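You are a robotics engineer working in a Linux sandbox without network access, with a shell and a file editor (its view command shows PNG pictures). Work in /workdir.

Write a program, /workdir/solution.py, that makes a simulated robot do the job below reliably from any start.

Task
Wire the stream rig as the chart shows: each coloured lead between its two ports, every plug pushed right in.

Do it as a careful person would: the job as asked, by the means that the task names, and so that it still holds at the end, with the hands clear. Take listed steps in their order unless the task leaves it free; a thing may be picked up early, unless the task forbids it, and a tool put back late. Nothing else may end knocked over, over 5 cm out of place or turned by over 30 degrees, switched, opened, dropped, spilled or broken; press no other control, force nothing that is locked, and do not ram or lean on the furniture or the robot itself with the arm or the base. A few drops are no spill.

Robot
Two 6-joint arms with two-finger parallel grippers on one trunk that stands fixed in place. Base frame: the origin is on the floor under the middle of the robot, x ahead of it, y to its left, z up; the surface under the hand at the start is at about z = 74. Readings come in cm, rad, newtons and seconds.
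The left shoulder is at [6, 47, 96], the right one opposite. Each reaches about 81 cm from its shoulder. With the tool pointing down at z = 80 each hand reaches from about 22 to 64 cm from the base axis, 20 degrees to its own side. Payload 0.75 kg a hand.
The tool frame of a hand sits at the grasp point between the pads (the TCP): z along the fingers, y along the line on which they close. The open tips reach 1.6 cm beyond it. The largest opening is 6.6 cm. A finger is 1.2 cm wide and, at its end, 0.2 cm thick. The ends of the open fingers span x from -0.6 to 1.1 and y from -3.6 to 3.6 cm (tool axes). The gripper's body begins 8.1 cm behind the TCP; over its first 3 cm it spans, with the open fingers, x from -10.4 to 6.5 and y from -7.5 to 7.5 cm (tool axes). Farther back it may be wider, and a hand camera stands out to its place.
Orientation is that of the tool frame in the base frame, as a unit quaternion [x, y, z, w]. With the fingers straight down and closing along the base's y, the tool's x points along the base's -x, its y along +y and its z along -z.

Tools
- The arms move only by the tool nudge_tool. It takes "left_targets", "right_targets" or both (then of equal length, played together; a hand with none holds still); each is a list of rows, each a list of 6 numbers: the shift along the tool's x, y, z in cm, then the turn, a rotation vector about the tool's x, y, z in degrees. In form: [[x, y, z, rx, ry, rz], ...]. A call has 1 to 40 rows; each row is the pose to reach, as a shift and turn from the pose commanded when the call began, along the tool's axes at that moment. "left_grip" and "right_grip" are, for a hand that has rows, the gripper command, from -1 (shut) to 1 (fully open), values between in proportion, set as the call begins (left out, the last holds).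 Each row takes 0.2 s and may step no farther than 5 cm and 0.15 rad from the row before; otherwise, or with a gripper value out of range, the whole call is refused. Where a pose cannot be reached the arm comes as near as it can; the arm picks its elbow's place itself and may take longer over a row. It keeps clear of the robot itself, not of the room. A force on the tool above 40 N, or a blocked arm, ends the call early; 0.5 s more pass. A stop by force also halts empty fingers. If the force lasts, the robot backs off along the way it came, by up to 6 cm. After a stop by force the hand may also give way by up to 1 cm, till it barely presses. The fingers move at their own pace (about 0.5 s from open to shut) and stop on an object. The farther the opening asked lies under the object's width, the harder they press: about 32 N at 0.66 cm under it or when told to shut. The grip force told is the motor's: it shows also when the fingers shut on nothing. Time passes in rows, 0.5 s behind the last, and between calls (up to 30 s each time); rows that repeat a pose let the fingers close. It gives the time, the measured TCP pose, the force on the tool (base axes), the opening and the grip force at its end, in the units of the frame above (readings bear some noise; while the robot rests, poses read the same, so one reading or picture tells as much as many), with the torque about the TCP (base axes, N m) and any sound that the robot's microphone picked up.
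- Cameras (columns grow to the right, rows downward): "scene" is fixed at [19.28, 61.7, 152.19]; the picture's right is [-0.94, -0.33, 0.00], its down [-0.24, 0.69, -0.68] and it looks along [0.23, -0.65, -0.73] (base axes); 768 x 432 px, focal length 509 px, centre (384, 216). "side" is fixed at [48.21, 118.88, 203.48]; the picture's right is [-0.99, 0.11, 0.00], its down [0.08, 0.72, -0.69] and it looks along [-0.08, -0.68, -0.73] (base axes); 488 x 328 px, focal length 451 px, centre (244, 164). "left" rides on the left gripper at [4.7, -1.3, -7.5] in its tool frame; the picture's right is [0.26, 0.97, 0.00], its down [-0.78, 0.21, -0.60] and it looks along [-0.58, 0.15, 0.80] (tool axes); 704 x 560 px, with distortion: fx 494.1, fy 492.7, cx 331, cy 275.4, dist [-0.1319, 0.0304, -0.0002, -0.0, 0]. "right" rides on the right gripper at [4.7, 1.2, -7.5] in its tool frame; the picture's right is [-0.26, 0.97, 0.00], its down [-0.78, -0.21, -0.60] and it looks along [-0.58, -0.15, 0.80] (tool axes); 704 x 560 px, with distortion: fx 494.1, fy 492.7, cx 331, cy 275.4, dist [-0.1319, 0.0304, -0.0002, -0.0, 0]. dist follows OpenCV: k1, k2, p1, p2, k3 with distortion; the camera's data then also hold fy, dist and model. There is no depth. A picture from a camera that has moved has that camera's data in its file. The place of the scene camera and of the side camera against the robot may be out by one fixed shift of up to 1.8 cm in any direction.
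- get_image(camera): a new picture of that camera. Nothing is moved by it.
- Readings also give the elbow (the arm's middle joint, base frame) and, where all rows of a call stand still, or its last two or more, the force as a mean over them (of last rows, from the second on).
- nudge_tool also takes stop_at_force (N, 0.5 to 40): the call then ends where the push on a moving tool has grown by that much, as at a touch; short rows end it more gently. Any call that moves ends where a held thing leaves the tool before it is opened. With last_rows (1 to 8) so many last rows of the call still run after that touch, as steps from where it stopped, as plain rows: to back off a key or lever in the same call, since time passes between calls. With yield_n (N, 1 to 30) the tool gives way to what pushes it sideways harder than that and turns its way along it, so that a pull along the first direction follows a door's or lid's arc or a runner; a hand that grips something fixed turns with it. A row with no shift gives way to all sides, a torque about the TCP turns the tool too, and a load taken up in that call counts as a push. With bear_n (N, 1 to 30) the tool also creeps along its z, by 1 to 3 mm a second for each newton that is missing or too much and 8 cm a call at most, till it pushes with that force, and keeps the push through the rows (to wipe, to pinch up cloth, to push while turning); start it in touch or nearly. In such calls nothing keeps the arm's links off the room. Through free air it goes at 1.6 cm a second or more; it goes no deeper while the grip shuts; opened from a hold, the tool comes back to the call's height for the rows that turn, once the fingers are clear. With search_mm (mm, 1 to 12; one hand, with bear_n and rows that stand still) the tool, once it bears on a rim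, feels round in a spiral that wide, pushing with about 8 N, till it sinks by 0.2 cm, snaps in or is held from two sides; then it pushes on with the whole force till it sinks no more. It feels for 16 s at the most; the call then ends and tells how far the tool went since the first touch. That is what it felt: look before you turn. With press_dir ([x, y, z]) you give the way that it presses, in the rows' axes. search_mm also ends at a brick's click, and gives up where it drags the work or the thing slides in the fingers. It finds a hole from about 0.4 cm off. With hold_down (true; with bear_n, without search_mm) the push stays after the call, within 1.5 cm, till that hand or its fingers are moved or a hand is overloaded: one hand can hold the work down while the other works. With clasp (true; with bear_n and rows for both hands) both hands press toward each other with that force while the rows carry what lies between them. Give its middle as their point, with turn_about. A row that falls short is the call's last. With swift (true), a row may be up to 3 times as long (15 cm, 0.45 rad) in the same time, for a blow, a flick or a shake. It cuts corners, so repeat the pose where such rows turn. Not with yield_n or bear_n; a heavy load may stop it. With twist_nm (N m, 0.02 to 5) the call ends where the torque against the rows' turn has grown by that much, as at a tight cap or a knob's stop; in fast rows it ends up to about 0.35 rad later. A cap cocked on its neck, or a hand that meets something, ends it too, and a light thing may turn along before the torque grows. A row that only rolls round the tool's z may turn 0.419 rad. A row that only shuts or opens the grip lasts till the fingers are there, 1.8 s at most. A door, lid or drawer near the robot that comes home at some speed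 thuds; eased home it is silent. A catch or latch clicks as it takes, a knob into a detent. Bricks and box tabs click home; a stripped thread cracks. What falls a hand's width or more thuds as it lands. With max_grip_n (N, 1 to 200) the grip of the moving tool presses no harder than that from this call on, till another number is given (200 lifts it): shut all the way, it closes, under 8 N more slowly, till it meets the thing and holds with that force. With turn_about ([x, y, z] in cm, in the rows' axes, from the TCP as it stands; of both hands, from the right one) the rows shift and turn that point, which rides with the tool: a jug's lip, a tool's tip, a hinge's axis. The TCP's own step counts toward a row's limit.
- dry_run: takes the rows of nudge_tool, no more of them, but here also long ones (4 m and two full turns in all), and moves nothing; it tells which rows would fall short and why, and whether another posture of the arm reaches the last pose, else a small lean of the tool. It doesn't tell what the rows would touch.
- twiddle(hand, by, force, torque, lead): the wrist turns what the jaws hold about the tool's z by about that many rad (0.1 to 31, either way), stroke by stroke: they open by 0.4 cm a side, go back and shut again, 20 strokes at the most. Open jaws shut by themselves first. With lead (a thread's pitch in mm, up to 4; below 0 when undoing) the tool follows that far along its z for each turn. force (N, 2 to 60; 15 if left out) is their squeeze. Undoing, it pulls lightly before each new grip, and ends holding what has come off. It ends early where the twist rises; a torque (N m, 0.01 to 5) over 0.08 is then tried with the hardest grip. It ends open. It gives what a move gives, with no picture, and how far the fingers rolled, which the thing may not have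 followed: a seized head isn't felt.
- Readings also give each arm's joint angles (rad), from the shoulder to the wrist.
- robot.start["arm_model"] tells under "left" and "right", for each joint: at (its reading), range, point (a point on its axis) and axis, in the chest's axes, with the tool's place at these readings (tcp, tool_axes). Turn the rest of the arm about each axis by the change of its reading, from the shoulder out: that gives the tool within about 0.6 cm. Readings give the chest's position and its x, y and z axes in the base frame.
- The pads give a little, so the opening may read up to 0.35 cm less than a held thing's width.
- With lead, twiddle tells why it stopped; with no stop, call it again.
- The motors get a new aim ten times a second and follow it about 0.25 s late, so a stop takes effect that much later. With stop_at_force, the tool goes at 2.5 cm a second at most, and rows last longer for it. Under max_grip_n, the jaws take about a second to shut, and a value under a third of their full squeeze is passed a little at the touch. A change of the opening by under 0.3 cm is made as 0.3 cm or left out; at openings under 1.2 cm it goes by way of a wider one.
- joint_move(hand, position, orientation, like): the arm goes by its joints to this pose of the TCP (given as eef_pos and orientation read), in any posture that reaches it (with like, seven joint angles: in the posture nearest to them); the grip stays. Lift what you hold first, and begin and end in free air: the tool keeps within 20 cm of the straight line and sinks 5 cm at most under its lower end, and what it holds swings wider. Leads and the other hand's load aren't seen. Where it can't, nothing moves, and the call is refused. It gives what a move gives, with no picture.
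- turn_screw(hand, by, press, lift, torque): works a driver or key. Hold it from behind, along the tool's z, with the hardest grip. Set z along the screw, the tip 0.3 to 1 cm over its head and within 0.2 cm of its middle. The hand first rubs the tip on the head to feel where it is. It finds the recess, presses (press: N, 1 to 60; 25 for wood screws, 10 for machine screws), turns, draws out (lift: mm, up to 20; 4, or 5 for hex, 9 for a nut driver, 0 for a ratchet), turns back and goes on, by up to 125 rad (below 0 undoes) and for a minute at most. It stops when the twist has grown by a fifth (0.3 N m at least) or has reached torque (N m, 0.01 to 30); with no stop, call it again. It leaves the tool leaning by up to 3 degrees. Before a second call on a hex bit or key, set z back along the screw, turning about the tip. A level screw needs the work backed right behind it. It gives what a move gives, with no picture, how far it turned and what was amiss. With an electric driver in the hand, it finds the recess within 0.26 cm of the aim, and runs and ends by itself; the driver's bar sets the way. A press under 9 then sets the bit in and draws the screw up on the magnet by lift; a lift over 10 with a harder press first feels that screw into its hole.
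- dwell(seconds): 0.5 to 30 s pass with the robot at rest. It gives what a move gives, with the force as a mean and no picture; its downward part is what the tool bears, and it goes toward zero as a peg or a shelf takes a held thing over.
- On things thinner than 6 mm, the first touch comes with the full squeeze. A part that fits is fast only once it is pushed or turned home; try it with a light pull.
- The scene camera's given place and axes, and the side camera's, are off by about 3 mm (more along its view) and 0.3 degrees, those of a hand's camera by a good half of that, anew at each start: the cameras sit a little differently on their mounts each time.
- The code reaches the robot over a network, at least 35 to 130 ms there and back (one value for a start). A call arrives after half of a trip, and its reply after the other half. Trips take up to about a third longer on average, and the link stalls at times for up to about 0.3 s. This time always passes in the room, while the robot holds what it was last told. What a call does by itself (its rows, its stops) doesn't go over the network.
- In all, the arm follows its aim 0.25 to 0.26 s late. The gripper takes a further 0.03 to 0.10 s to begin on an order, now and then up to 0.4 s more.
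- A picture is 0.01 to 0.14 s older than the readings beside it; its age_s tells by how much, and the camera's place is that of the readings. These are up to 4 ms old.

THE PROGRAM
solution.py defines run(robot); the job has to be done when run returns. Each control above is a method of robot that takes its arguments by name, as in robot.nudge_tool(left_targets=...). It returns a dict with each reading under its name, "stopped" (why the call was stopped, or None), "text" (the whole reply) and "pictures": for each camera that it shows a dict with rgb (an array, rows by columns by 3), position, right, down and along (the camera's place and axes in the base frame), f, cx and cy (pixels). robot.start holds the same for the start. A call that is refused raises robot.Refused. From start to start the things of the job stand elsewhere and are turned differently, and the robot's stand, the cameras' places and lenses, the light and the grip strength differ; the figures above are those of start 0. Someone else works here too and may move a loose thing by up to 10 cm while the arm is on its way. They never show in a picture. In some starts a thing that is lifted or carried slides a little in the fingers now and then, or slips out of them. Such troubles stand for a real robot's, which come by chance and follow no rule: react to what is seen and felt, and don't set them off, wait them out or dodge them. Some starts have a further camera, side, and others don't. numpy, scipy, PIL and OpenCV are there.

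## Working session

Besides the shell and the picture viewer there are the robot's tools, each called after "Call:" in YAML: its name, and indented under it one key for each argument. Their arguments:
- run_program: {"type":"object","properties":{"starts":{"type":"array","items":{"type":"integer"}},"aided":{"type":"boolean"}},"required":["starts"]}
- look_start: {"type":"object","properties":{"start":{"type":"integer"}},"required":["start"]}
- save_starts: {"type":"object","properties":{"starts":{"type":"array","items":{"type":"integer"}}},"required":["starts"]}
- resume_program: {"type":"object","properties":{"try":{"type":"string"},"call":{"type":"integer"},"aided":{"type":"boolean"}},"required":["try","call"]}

Start 0 reads:
clock: 0.0
left_eef_pos: [27.32, 9.36, 106.56]
left_orientation: [0.002, 1.0, 0.007, -0.004]
left_contact_force: [-0.1, 0.1, -0.1]
left_ft_torque: [-0.03, 0.02, 0.0]
left_width: 6.61
left_grasp_force: 0.0
left_joint angles: [1.056, 0.271, 0.0, 1.192, 0.0, 1.695, 1.051]
left_elbow: [12.8, 35.01, 123.31]
right_eef_pos: [32.84, -12.85, 100.52]
right_orientation: [-0.002, 1.0, -0.005, -0.005]
right_contact_force: [0.7, 0.3, -0.9]
right_ft_torque: [-0.01, 0.03, 0.05]
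right_width: 6.61
right_grasp_force: 0.0
right_joint angles: [0.904, 0.274, 0.0, 1.389, 0.002, 1.492, 0.899]
right_elbow: [14.6, -36.1, 123.3]
chest position: [-0.03, -0.0, 96.01]
chest axes: [[1.0, 0.0, 0.0], [0.0, 1.0, 0.0], [0.0, 0.0, 1.0]]
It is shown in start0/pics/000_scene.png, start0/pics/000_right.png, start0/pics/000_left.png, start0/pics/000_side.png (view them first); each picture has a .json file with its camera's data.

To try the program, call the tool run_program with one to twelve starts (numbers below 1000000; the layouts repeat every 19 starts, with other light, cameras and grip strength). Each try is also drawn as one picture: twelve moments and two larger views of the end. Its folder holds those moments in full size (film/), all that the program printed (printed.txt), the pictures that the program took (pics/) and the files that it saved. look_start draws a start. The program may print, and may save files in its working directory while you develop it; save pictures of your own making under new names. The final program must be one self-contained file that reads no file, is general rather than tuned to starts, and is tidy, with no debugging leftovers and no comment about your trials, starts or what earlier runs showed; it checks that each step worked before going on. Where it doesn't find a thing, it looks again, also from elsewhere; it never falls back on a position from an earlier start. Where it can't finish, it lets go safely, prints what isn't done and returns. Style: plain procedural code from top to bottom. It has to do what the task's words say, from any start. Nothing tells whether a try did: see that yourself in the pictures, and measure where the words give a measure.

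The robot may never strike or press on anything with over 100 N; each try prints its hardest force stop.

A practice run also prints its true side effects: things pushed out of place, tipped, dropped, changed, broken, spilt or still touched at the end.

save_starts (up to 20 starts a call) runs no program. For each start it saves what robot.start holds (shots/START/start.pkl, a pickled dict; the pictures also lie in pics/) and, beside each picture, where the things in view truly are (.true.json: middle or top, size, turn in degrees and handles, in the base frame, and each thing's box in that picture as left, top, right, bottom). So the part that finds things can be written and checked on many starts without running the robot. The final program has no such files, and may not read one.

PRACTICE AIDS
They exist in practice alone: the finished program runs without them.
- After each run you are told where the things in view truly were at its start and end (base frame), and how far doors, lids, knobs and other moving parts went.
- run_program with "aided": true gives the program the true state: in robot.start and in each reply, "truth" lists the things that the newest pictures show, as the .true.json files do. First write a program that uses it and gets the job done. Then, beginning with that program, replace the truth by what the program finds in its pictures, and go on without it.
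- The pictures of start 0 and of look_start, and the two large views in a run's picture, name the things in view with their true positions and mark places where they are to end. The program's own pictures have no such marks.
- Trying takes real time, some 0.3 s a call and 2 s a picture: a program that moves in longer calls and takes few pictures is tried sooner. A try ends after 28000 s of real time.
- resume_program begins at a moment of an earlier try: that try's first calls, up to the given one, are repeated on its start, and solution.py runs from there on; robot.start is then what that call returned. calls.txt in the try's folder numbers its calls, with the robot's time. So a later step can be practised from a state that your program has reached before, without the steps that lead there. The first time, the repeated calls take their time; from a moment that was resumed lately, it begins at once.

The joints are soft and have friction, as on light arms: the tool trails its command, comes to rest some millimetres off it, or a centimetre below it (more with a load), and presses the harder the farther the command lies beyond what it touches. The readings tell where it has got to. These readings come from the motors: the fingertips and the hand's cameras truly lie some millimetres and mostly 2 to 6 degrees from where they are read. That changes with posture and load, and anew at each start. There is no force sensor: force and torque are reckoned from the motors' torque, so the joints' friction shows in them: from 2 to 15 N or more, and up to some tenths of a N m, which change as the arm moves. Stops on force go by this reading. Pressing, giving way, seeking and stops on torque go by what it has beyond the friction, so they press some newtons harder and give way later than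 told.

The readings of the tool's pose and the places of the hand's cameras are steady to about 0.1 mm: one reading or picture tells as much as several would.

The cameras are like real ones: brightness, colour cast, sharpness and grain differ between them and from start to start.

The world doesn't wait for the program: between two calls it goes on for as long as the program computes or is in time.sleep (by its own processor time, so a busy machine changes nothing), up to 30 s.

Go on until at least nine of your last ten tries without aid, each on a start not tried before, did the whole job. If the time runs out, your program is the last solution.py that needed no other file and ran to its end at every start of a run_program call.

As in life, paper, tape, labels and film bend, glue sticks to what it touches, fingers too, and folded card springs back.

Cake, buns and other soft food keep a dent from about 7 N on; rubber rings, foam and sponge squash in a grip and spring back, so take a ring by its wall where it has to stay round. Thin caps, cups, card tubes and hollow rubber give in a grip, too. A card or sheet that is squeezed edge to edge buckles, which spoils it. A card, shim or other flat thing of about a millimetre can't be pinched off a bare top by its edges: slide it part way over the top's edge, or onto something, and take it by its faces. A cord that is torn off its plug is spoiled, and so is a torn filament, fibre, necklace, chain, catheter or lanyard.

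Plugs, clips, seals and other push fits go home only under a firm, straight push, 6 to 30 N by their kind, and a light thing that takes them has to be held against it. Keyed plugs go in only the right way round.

```bash
cd /workdir; ls -laR . | head -50; cat start0/pics/*.json; nproc; python3 -V; python3 -c "import cv2, scipy, numpy; print(cv2.__version__, scipy.__version__, numpy.__version__)"
```

```text
.:
total 16
drwxr-xr-x  4 agent agent 4096 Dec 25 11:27 .
drwxr-xr-x 22 root  root  4096 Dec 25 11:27 ..
drwxr-xr-x  2 agent agent 4096 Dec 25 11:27 pics
drwxr-xr-x  3 agent agent 4096 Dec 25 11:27 start0

./pics:
total 8
drwxr-xr-x 2 agent agent 4096 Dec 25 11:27 .
drwxr-xr-x 4 agent agent 4096 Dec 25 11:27 ..

./start0:
total 12
drwxr-xr-x 3 agent agent 4096 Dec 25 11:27 .
drwxr-xr-x 4 agent agent 4096 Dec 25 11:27 ..
drwxr-xr-x 2 agent agent 4096 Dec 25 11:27 pics

./start0/pics:
total 1784
drwxr-xr-x 2 agent agent   4096 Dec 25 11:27 .
drwxr-xr-x 3 agent agent   4096 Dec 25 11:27 ..
-rw-r--r-- 1 agent agent    272 Jan  1  1970 000_left.json
-rw-r--r-- 1 agent agent 502348 Jan  1  1970 000_left.png
-rw-r--r-- 1 agent agent    272 Jan  1  1970 000_right.json
-rw-r--r-- 1 agent agent 551700 Jan  1  1970 000_right.png
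-rw-r--r-- 1 agent agent    196 Jan  1  1970 000_scene.json
-rw-r--r-- 1 agent agent 523098 Jan  1  1970 000_scene.png
-rw-r--r-- 1 agent agent    197 Jan  1  1970 000_side.json
-rw-r--r-- 1 agent agent 217767 Jan  1  1970 000_side.png
{"position": [22.65, 8.03, 114.14], "right": [-0.2534, 0.9672, 0.0162], "down": [0.7811, 0.1947, 0.5933], "along": [0.5707, 0.1631, -0.8048], "f": 494.1, "cx": 331.0, "cy": 275.4, "fy": 492.7, "dist": [-0.1319, 0.0304, -0.0002, -0.0, 0], "model": "radial", "age_s": 0.049}{"position": [28.18, -11.53, 108.0], "right": [0.251, 0.9679, -0.0116], "down": [0.7824, -0.1958, 0.5912], "along": [0.57, -0.1575, -0.8065], "f": 494.1, "cx": 331.0, "cy": 275.4, "fy": 492.7, "dist": [-0.1319, 0.0304, -0.0002, -0.0, 0], "model": "radial", "age_s": 0.041}{"position": [19.28, 61.7, 152.19], "right": [-0.9424, -0.3345, 0.0], "down": [-0.2437, 0.6867, -0.6849], "along": [0.2291, -0.6455, -0.7286], "f": 508.8, "cx": 384.0, "cy": 216.0, "age_s": 0.068}{"position": [48.21, 118.88, 203.48], "right": [-0.9939, 0.1102, 0.0], "down": [0.0802, 0.7238, -0.6854], "along": [-0.0755, -0.6812, -0.7282], "f": 450.6, "cx": 244.0, "cy": 164.0, "age_s": 0.091}2
Python 3.13.15
4.12.0 1.16.1 2.3.5
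```

View /workdir/start0/pics/000_scene.png

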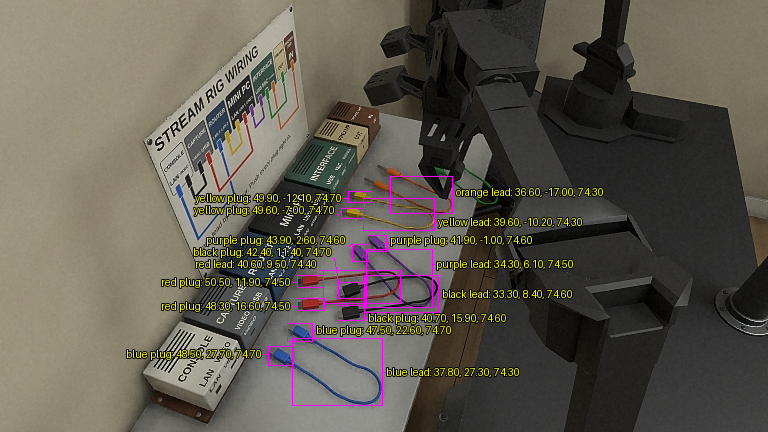

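View /workdir/start0/pics/000_right.png

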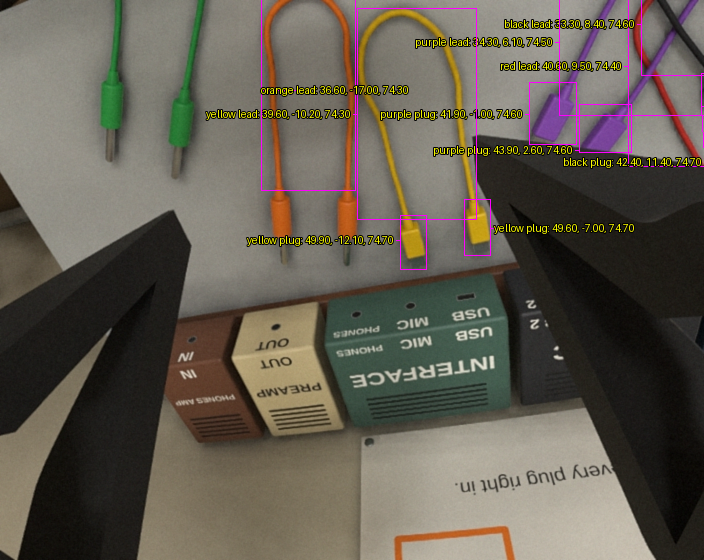

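View /workdir/start0/pics/000_left.png

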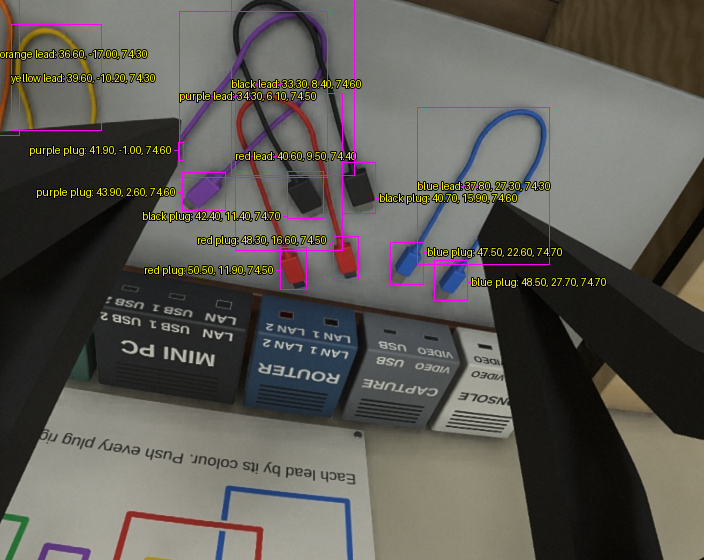

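View /workdir/start0/pics/000_side.png

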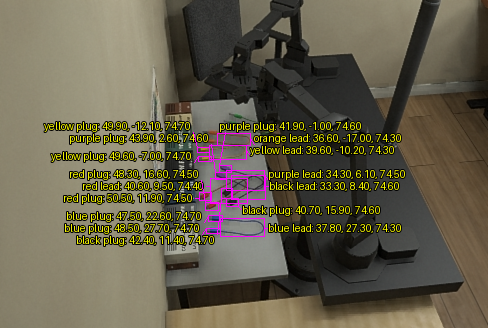

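Call:
save_starts:
  starts: [0,1,2,3,4,5,6,7,8,9,10,11,12,13,14,15,16,17,18]

```text
shots/0: start.pkl, pics/000_scene.true.json, pics/000_right.true.json, pics/000_left.true.json, pics/000_side.true.json
shots/1: start.pkl, pics/000_scene.true.json, pics/000_right.true.json, pics/000_left.true.json, pics/000_side.true.json
shots/2: start.pkl, pics/000_scene.true.json, pics/000_right.true.json, pics/000_left.true.json, pics/000_side.true.json
shots/3: start.pkl, pics/000_scene.true.json, pics/000_right.true.json, pics/000_left.true.json, pics/000_side.true.json
shots/4: start.pkl, pics/000_scene.true.json, pics/000_right.true.json, pics/000_left.true.json, pics/000_side.true.json
shots/5: start.pkl, pics/000_scene.true.json, pics/000_right.true.json, pics/000_left.true.json, pics/000_side.true.json
shots/6: start.pkl, pics/000_scene.true.json, pics/000_right.true.json, pics/000_left.true.json, pics/000_side.true.json
shots/7: start.pkl, pics/000_scene.true.json, pics/000_right.true.json, pics/000_left.true.json, pics/000_side.true.json
shots/8: start.pkl, pics/000_scene.true.json, pics/000_right.true.json, pics/000_left.true.json, pics/000_side.true.json
shots/9: start.pkl, pics/000_scene.true.json, pics/000_right.true.json, pics/000_left.true.json, pics/000_side.true.json
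shots/10: start.pkl, pics/000_scene.true.json, pics/000_right.true.json, pics/000_left.true.json, pics/000_side.true.json
shots/11: start.pkl, pics/000_scene.true.json, pics/000_right.true.json, pics/000_left.true.json, pics/000_side.true.json
shots/12: start.pkl, pics/000_scene.true.json, pics/000_right.true.json, pics/000_left.true.json, pics/000_side.true.json
shots/13: start.pkl, pics/000_scene.true.json, pics/000_right.true.json, pics/000_left.true.json, pics/000_side.true.json
shots/14: start.pkl, pics/000_scene.true.json, pics/000_right.true.json, pics/000_left.true.json, pics/000_side.true.json
shots/15: start.pkl, pics/000_scene.true.json, pics/000_right.true.json, pics/000_left.true.json, pics/000_side.true.json
shots/16: start.pkl, pics/000_scene.true.json, pics/000_right.true.json, pics/000_left.true.json, pics/000_side.true.json
shots/17: start.pkl, pics/000_scene.true.json, pics/000_right.true.json, pics/000_left.true.json, pics/000_side.true.json
shots/18: start.pkl, pics/000_scene.true.json, pics/000_right.true.json, pics/000_left.true.json, pics/000_side.true.json
```

```bash
cd /workdir; ls shots/0 shots/0/pics; python3 -c "
import pickle, pprint
s=pickle.load(open('shots/0/start.pkl','rb'))
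for k,v in s.items():
    if k=='pictures':
        for c,p in v.items(): print(c,{a:(b.shape if a=='rgb' else b) for a,b in p.items()})
    else: print(k,':',v)
"; cat shots/0/pics/000_scene.true.json; echo; cat shots/0/pics/000_left.true.json; echo; cat shots/0/pics/000_right.true.json
```

```text
shots/0:
pics
start.pkl

shots/0/pics:
000_left.json
000_left.png
000_left.true.json
000_right.json
000_right.png
000_right.true.json
000_scene.json
000_scene.png
000_scene.true.json
000_side.json
000_side.png
000_side.true.json
stopped : None
text : clock: 0.0
left_eef_pos: [27.32, 9.36, 106.56]
left_orientation: [0.002, 1.0, 0.007, -0.004]
left_contact_force: [-0.1, 0.1, -0.1]
left_ft_torque: [-0.03, 0.02, 0.0]
left_width: 6.61
left_grasp_force: 0.0
left_joint angles: [1.056, 0.271, 0.0, 1.192, 0.0, 1.695, 1.051]
left_elbow: [12.8, 35.01, 123.31]
right_eef_pos: [32.84, -12.85, 100.52]
right_orientation: [-0.002, 1.0, -0.005, -0.005]
right_contact_force: [0.7, 0.3, -0.9]
right_ft_torque: [-0.01, 0.03, 0.05]
right_width: 6.61
right_grasp_force: 0.0
right_joint angles: [0.904, 0.274, 0.0, 1.389, 0.002, 1.492, 0.899]
right_elbow: [14.6, -36.1, 123.3]
chest position: [-0.03, -0.0, 96.01]
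chest axes: [[1.0, 0.0, 0.0], [0.0, 1.0, 0.0], [0.0, 0.0, 1.0]]
clock : 0.0
left_eef_pos : [27.32, 9.36, 106.56]
left_orientation : [0.002, 1.0, 0.007, -0.004]
left_contact_force : [-0.1, 0.1, -0.1]
left_ft_torque : [-0.03, 0.02, 0.0]
left_width : 6.61
left_grasp_force : 0.0
left_joint angles : [1.056, 0.271, 0.0, 1.192, 0.0, 1.695, 1.051]
left_elbow : [12.8, 35.01, 123.31]
right_eef_pos : [32.84, -12.85, 100.52]
right_orientation : [-0.002, 1.0, -0.005, -0.005]
right_contact_force : [0.7, 0.3, -0.9]
right_ft_torque : [-0.01, 0.03, 0.05]
right_width : 6.61
right_grasp_force : 0.0
right_joint angles : [0.904, 0.274, 0.0, 1.389, 0.002, 1.492, 0.899]
right_elbow : [14.6, -36.1, 123.3]
chest position : [-0.03, -0.0, 96.01]
chest axes : [[1.0, 0.0, 0.0], [0.0, 1.0, 0.0], [0.0, 0.0, 1.0]]
scene {'position': array([ 19.28,  61.7 , 152.19]), 'right': array([-0.9424, -0.3345,  0.    ]), 'down': array([-0.2437,  0.6867, -0.6849]), 'along': array([ 0.2291, -0.6455, -0.7286]), 'f': 508.8, 'cx': 384.0, 'cy': 216.0, 'age_s': 0.068, 'rgb': (432, 768, 3)}
right {'position': array([ 28.18, -11.53, 108.  ]), 'right': array([ 0.251 ,  0.9679, -0.0116]), 'down': array([ 0.7824, -0.1958,  0.5912]), 'along': array([ 0.57  , -0.1575, -0.8065]), 'f': 494.1, 'cx': 331.0, 'cy': 275.4, 'fy': 492.7, 'dist': array([-0.1319,  0.0304, -0.0002, -0.    ,  0.    ]), 'model': 'radial', 'age_s': 0.041, 'rgb': (560, 704, 3)}
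left {'position': array([ 22.65,   8.03, 114.14]), 'right': array([-0.2534,  0.9672,  0.0162]), 'down': array([0.7811, 0.1947, 0.5933]), 'along': array([ 0.5707,  0.1631, -0.8048]), 'f': 494.1, 'cx': 331.0, 'cy': 275.4, 'fy': 492.7, 'dist': array([-0.1319,  0.0304, -0.0002, -0.    ,  0.    ]), 'model': 'radial', 'age_s': 0.049, 'rgb': (560, 704, 3)}
side {'position': array([ 48.21, 118.88, 203.48]), 'right': array([-0.9939,  0.1102,  0.    ]), 'down': array([ 0.0802,  0.7238, -0.6854]), 'along': array([-0.0755, -0.6812, -0.7282]), 'f': 450.6, 'cx': 244.0, 'cy': 164.0, 'age_s': 0.091, 'rgb': (328, 488, 3)}
arm_model : {'left': {'at': [1.0554, 0.27122, 0.0, 1.19189, 0.0007, 1.69524, 1.05104], 'range': [[-3.05433, 3.05433], [-1.81514, 1.22173], [0.0, 0.0], [0.03491, 3.10669], [-3.05433, 3.05433], [-1.8326, 2.19911], [-3.05433, 3.05433]], 'point': [[6.0, 47.0, -4.8], [6.0, 47.0, 0.0], [6.0, 47.0, 0.0], [12.79, 35.01, 27.31], [22.59, 17.71, 29.45], [27.49, 9.06, 30.53], [27.4, 9.21, 20.05]], 'axis': [[0.0, 0.0, -1.0], [0.8701, 0.4928, 0.0], [0.0, 0.0, 0.0], [0.8701, 0.4928, 0.0], [-0.49, 0.8651, -0.1074], [0.8702, 0.4928, -0.0007], [0.0089, -0.0143, 0.9999]], 'slides': [False, False, False, False, False, False, False], 'tcp': [27.32, 9.35, 10.56], 'tool_axes': [[-1.0, 0.0036, 0.0081], [0.0037, 0.9999, 0.0143], [-0.0081, 0.0143, -0.9999]]}, 'right': {'at': [0.90356, 0.27419, 0.0, 1.38981, 0.00175, 1.49226, 0.89867], 'range': [[-3.05433, 3.05433], [-1.81514, 1.22173], [0.0, 0.0], [0.03491, 3.10669], [-3.05433, 3.05433], [-1.8326, 2.19911], [-3.05433, 3.05433]], 'point': [[6.0, -47.0, -4.81], [6.0, -47.0, 0.0], [6.0, -47.0, 0.0], [14.57, -36.12, 27.27], [26.89, -20.47, 25.41], [33.06, -12.65, 24.48], [32.95, -12.76, 14.01]], 'axis': [[0.0, 0.0, 1.0], [-0.7856, 0.6188, 0.0], [0.0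, 0.0, 0.0], [-0.7856, 0.6188, 0.0], [0.6161, 0.7822, -0.093], [-0.7854, 0.6189, 0.0018], [-0.0104, -0.0104, -0.9999]], 'slides': [False, False, False, False, False, False, False], 'tcp': [32.86, -12.86, 4.51], 'tool_axes': [[-0.9999, -0.004, 0.0097], [-0.0041, 0.9999, -0.0103], [-0.0096, -0.0103, -0.9999]]}}
{"time_s": 0.0, "things": [{"name": "blue lead", "centre": [37.8, 27.3, 74.3], "corners": [[31.4, 26.5, 74.2], [45.2, 23.1, 74.7], [46.3, 28.2, 74.7], [32.0, 30.1, 74.2]], "top_z": 74.7, "box": [292, 338, 382, 405]}, {"name": "blue plug", "centre": [48.5, 27.7, 74.7], "size": [1.5, 1.4, 4.8], "yaw": -102.0, "tilt": 90, "foot_top_z": [74.0, 75.4], "box": [268, 346, 293, 365]}, {"name": "blue plug", "centre": [47.5, 22.6, 74.7], "size": [1.5, 1.4, 4.8], "yaw": -102.0, "tilt": 90, "foot_top_z": [74.0, 75.4], "box": [287, 323, 312, 341]}, {"name": "red lead", "centre": [40.6, 9.5, 74.4], "corners": [[34.8, 8.7, 74.6], [36.3, 4.9, 74.2], [48.5, 10.8, 74.6], [46.3, 15.5, 74.5]], "top_z": 74.7, "box": [323, 270, 400, 303]}, {"name": "red plug", "centre": [48.3, 16.6, 74.5], "size": [1.7, 1.1, 4.8], "yaw": -61.0, "tilt": 90, "foot_top_z": [74.0, 75.1], "box": [297, 298, 324, 310]}, {"name": "red plug", "centre": [50.5, 11.9, 74.5], "size": [1.7, 1.1, 4.8], "yaw": -60.0, "tilt": 90, "foot_top_z": [74.0, 75.1], "box": [297, 275, 323, 287]}, {"name": "black lead", "centre": [33.3, 8.4, 74.6], "corners": [[27.6, 7.2, 74.7], [29.7, 3.6, 74.2], [40.6, 10.0, 74.9], [38.7, 14.7, 74.6]], "top_z": 74.9, "box": [364, 275, 438, 312]}, {"name": "black plug", "centre": [40.7, 15.9, 74.6], "size": [2.1, 1.2, 4.8], "yaw": -58.0, "tilt": 90, "foot_top_z": [74.0, 75.2], "box": [337, 305, 364, 320]}, {"name": "black plug", "centre": [42.4, 11.4, 74.7], "size": [2.1, 1.2, 4.8], "yaw": -51.0, "tilt":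 86, "foot_top_z": [73.9, 75.5], "box": [338, 282, 364, 298]}, {"name": "purple lead", "centre": [34.3, 6.1, 74.5], "corners": [[28.3, 7.2, 74.4], [39.8, 0.1, 74.6], [42.1, 4.0, 74.8], [29.9, 10.3, 74.2]], "top_z": 74.8, "box": [366, 249, 432, 307]}, {"name": "purple plug", "centre": [43.9, 2.6, 74.6], "size": [1.7, 1.1, 4.8], "yaw": -126.0, "tilt": 87, "foot_top_z": [74.0, 75.3], "box": [352, 244, 369, 261]}, {"name": "purple plug", "centre": [41.9, -1.0, 74.6], "size": [1.7, 1.1, 4.8], "yaw": -119.0, "tilt": 89, "foot_top_z": [74.0, 75.2], "box": [367, 235, 386, 251]}, {"name": "yellow lead", "centre": [39.6, -10.2, 74.3], "corners": [[33.6, -9.0, 74.2], [33.9, -12.6, 74.2], [47.6, -12.3, 74.7], [47.3, -7.1, 74.7]], "top_z": 74.7, "box": [363, 198, 434, 230]}, {"name": "yellow plug", "centre": [49.6, -7.0, 74.7], "size": [1.5, 1.4, 4.8], "yaw": -87.0, "tilt": 90, "foot_top_z": [74.0, 75.4], "box": [341, 208, 363, 218]}, {"name": "yellow plug", "centre": [49.9, -12.1, 74.7], "size": [1.5, 1.4, 4.8], "yaw": -87.0, "tilt": 90, "foot_top_z": [74.0, 75.4], "box": [348, 191, 371, 202]}, {"name": "orange lead", "centre": [36.6, -17.0, 74.3], "corners": [[30.8, -17.8, 74.2], [42.9, -21.2, 74.7], [44.2, -16.2, 74.7], [31.5, -14.2, 74.2]], "top_z": 74.7, "box": [390, 176, 452, 213]}]}
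{"time_s": 0.0, "things": [{"name": "blue lead", "centre": [37.8, 27.3, 74.3], "corners": [[31.4, 26.5, 74.2], [45.2, 23.1, 74.7], [46.3, 28.2, 74.7], [32.0, 30.1, 74.2]], "top_z": 74.7, "box": [417, 107, 549, 264]}, {"name": "blue plug", "centre": [48.5, 27.7, 74.7], "size": [1.5, 1.4, 4.8], "yaw": -102.0, "tilt": 90, "foot_top_z": [74.0, 75.4], "box": [434, 260, 467, 300]}, {"name": "blue plug", "centre": [47.5, 22.6, 74.7], "size": [1.5, 1.4, 4.8], "yaw": -102.0, "tilt": 90, "foot_top_z": [74.0, 75.4], "box": [390, 242, 423, 284]}, {"name": "red lead", "centre": [40.6, 9.5, 74.4], "corners": [[34.8, 8.7, 74.6], [36.3, 4.9, 74.2], [48.5, 10.8, 74.6], [46.3, 15.5, 74.5]], "top_z": 74.7, "box": [235, 93, 342, 250]}, {"name": "red plug", "centre": [48.3, 16.6, 74.5], "size": [1.7, 1.1, 4.8], "yaw": -61.0, "tilt": 90, "foot_top_z": [74.0, 75.1], "box": [333, 236, 358, 279]}, {"name": "red plug", "centre": [50.5, 11.9, 74.5], "size": [1.7, 1.1, 4.8], "yaw": -60.0, "tilt": 90, "foot_top_z": [74.0, 75.1], "box": [280, 247, 306, 289]}, {"name": "black lead", "centre": [33.3, 8.4, 74.6], "corners": [[27.6, 7.2, 74.7], [29.7, 3.6, 74.2], [40.6, 10.0, 74.9], [38.7, 14.7, 74.6]], "top_z": 74.9, "box": [231, -3, 354, 175]}, {"name": "black plug", "centre": [40.7, 15.9, 74.6], "size": [2.1, 1.2, 4.8], "yaw": -58.0, "tilt": 90, "foot_top_z": [74.0, 75.2], "box": [342, 162, 375, 213]}, {"name": "black plug", "centre": [42.4, 11.4, 74.7], "size": [2.1, 1.2, 4.8], "yaw": -51.0, "tilt": 86, "foot_top_z": [73.9, 75.5], "box": [287, 171, 323, 218]}, {"name": "purple lead", "centre": [34.3, 6.1, 74.5], "corners": [[28.3, 7.2, 74.4], [39.8, 0.1, 74.6], [42.1, 4.0, 74.8], [29.9, 10.3, 74.2]], "top_z": 74.8, "box": [179, 11, 327, 177]}, {"name": "purple plug", "centre": [43.9, 2.6, 74.6], "size":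 [1.7, 1.1, 4.8], "yaw": -126.0, "tilt": 87, "foot_top_z": [74.0, 75.3], "box": [182, 172, 225, 210]}, {"name": "purple plug", "centre": [41.9, -1.0, 74.6], "size": [1.7, 1.1, 4.8], "yaw": -119.0, "tilt": 89, "foot_top_z": [74.0, 75.2], "box": [178, 142, 183, 160]}, {"name": "yellow lead", "centre": [39.6, -10.2, 74.3], "corners": [[33.6, -9.0, 74.2], [33.9, -12.6, 74.2], [47.6, -12.3, 74.7], [47.3, -7.1, 74.7]], "top_z": 74.7, "box": [11, 24, 101, 130]}, {"name": "yellow plug", "centre": [49.6, -7.0, 74.7], "size": [1.5, 1.4, 4.8], "yaw": -87.0, "tilt": 90, "foot_top_z": [74.0, 75.4]}, {"name": "yellow plug", "centre": [49.9, -12.1, 74.7], "size": [1.5, 1.4, 4.8], "yaw": -87.0, "tilt": 90, "foot_top_z": [74.0, 75.4]}, {"name": "orange lead", "centre": [36.6, -17.0, 74.3], "corners": [[30.8, -17.8, 74.2], [42.9, -21.2, 74.7], [44.2, -16.2, 74.7], [31.5, -14.2, 74.2]], "top_z": 74.7, "box": [-54, -25, 19, 135]}]}
{"time_s": 0.0, "things": [{"name": "blue lead", "centre": [37.8, 27.3, 74.3], "corners": [[31.4, 26.5, 74.2], [45.2, 23.1, 74.7], [46.3, 28.2, 74.7], [32.0, 30.1, 74.2]], "top_z": 74.7}, {"name": "blue plug", "centre": [48.5, 27.7, 74.7], "size": [1.5, 1.4, 4.8], "yaw": -102.0, "tilt": 90, "foot_top_z": [74.0, 75.4]}, {"name": "blue plug", "centre": [47.5, 22.6, 74.7], "size": [1.5, 1.4, 4.8], "yaw": -102.0, "tilt": 90, "foot_top_z": [74.0, 75.4]}, {"name": "red lead", "centre": [40.6, 9.5, 74.4], "corners": [[34.8, 8.7, 74.6], [36.3, 4.9, 74.2], [48.5, 10.8, 74.6], [46.3, 15.5, 74.5]], "top_z": 74.7, "box": [628, -28, 717, 166]}, {"name": "red plug", "centre": [48.3, 16.6, 74.5], "size": [1.7, 1.1, 4.8], "yaw": -61.0, "tilt": 90, "foot_top_z": [74.0, 75.1]}, {"name": "red plug", "centre": [50.5, 11.9, 74.5], "size": [1.7, 1.1, 4.8], "yaw": -60.0, "tilt": 90, "foot_top_z":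 [74.0, 75.1]}, {"name": "black lead", "centre": [33.3, 8.4, 74.6], "corners": [[27.6, 7.2, 74.7], [29.7, 3.6, 74.2], [40.6, 10.0, 74.9], [38.7, 14.7, 74.6]], "top_z": 74.9, "box": [641, -28, 712, 75]}, {"name": "black plug", "centre": [40.7, 15.9, 74.6], "size": [2.1, 1.2, 4.8], "yaw": -58.0, "tilt": 90, "foot_top_z": [74.0, 75.2]}, {"name": "black plug", "centre": [42.4, 11.4, 74.7], "size": [2.1, 1.2, 4.8], "yaw": -51.0, "tilt": 86, "foot_top_z": [73.9, 75.5], "box": [701, 73, 714, 106]}, {"name": "purple lead", "centre": [34.3, 6.1, 74.5], "corners": [[28.3, 7.2, 74.4], [39.8, 0.1, 74.6], [42.1, 4.0, 74.8], [29.9, 10.3, 74.2]], "top_z": 74.8, "box": [559, -35, 714, 115]}, {"name": "purple plug", "centre": [43.9, 2.6, 74.6], "size": [1.7, 1.1, 4.8], "yaw": -126.0, "tilt": 87, "foot_top_z": [74.0, 75.3], "box": [579, 104, 631, 152]}, {"name": "purple plug", "centre": [41.9, -1.0, 74.6], "size": [1.7, 1.1, 4.8], "yaw": -119.0, "tilt": 89, "foot_top_z": [74.0, 75.2], "box": [529, 82, 576, 144]}, {"name": "yellow lead", "centre": [39.6, -10.2, 74.3], "corners": [[33.6, -9.0, 74.2], [33.9, -12.6, 74.2], [47.6, -12.3, 74.7], [47.3, -7.1, 74.7]], "top_z": 74.7, "box": [357, 8, 476, 219]}, {"name": "yellow plug", "centre": [49.6, -7.0, 74.7], "size": [1.5, 1.4, 4.8], "yaw": -87.0, "tilt": 90, "foot_top_z": [74.0, 75.4], "box": [464, 199, 490, 255]}, {"name": "yellow plug", "centre": [49.9, -12.1, 74.7], "size": [1.5, 1.4, 4.8], "yaw": -87.0, "tilt": 90, "foot_top_z": [74.0, 75.4], "box": [400, 215, 426, 269]}, {"name": "orange lead", "centre": [36.6, -17.0, 74.3], "corners": [[30.8, -17.8, 74.2], [42.9, -21.2, 74.7], [44.2, -16.2, 74.7], [31.5, -14.2, 74.2]], "top_z": 74.7, "box": [261, -10, 355, 190]}]}
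```

```bash
cd /workdir; mkdir -p dev view; cat > dev/mont.py <<'E'
import sys, cv2, numpy as np
def mont(ims, cols, out, scale=1):
    h=max(i.shape[0] for i in ims); w=max(i.shape[1] for i in ims)
    rows=(len(ims)+cols-1)//cols
    M=np.zeros((rows*h,cols*w,3),np.uint8)
    for k,i in enumerate(ims):
        if i.ndim==2: i=np.dstack([i]*3)
        M[k//cols*h:k//cols*h+i.shape[0],k%cols*w:k%cols*w+i.shape[1]]=i
    if scale!=1: M=cv2.resize(M,None,fx=scale,fy=scale,interpolation=cv2.INTER_AREA if scale<1 else cv2.INTER_CUBIC)
    cv2.imwrite(out,M)
if __name__=='__main__':
    out=sys.argv[1]; cols=int(sys.argv[2]); sc=float(sys.argv[3])
    mont([cv2.imread(f) for f in sys.argv[4:]],cols,out,sc)
E
python3 dev/mont.py view/a.png 2 1 shots/{0,1,2,3,4,5}/pics/000_scene.png
python3 dev/mont.py view/b.png 2 1 shots/{6,7,8,9,10,11}/pics/000_scene.png
python3 dev/mont.py view/c.png 2 1 shots/{12,13,14,15,16,17,18}/pics/000_scene.png
```

```text
(no output)
```

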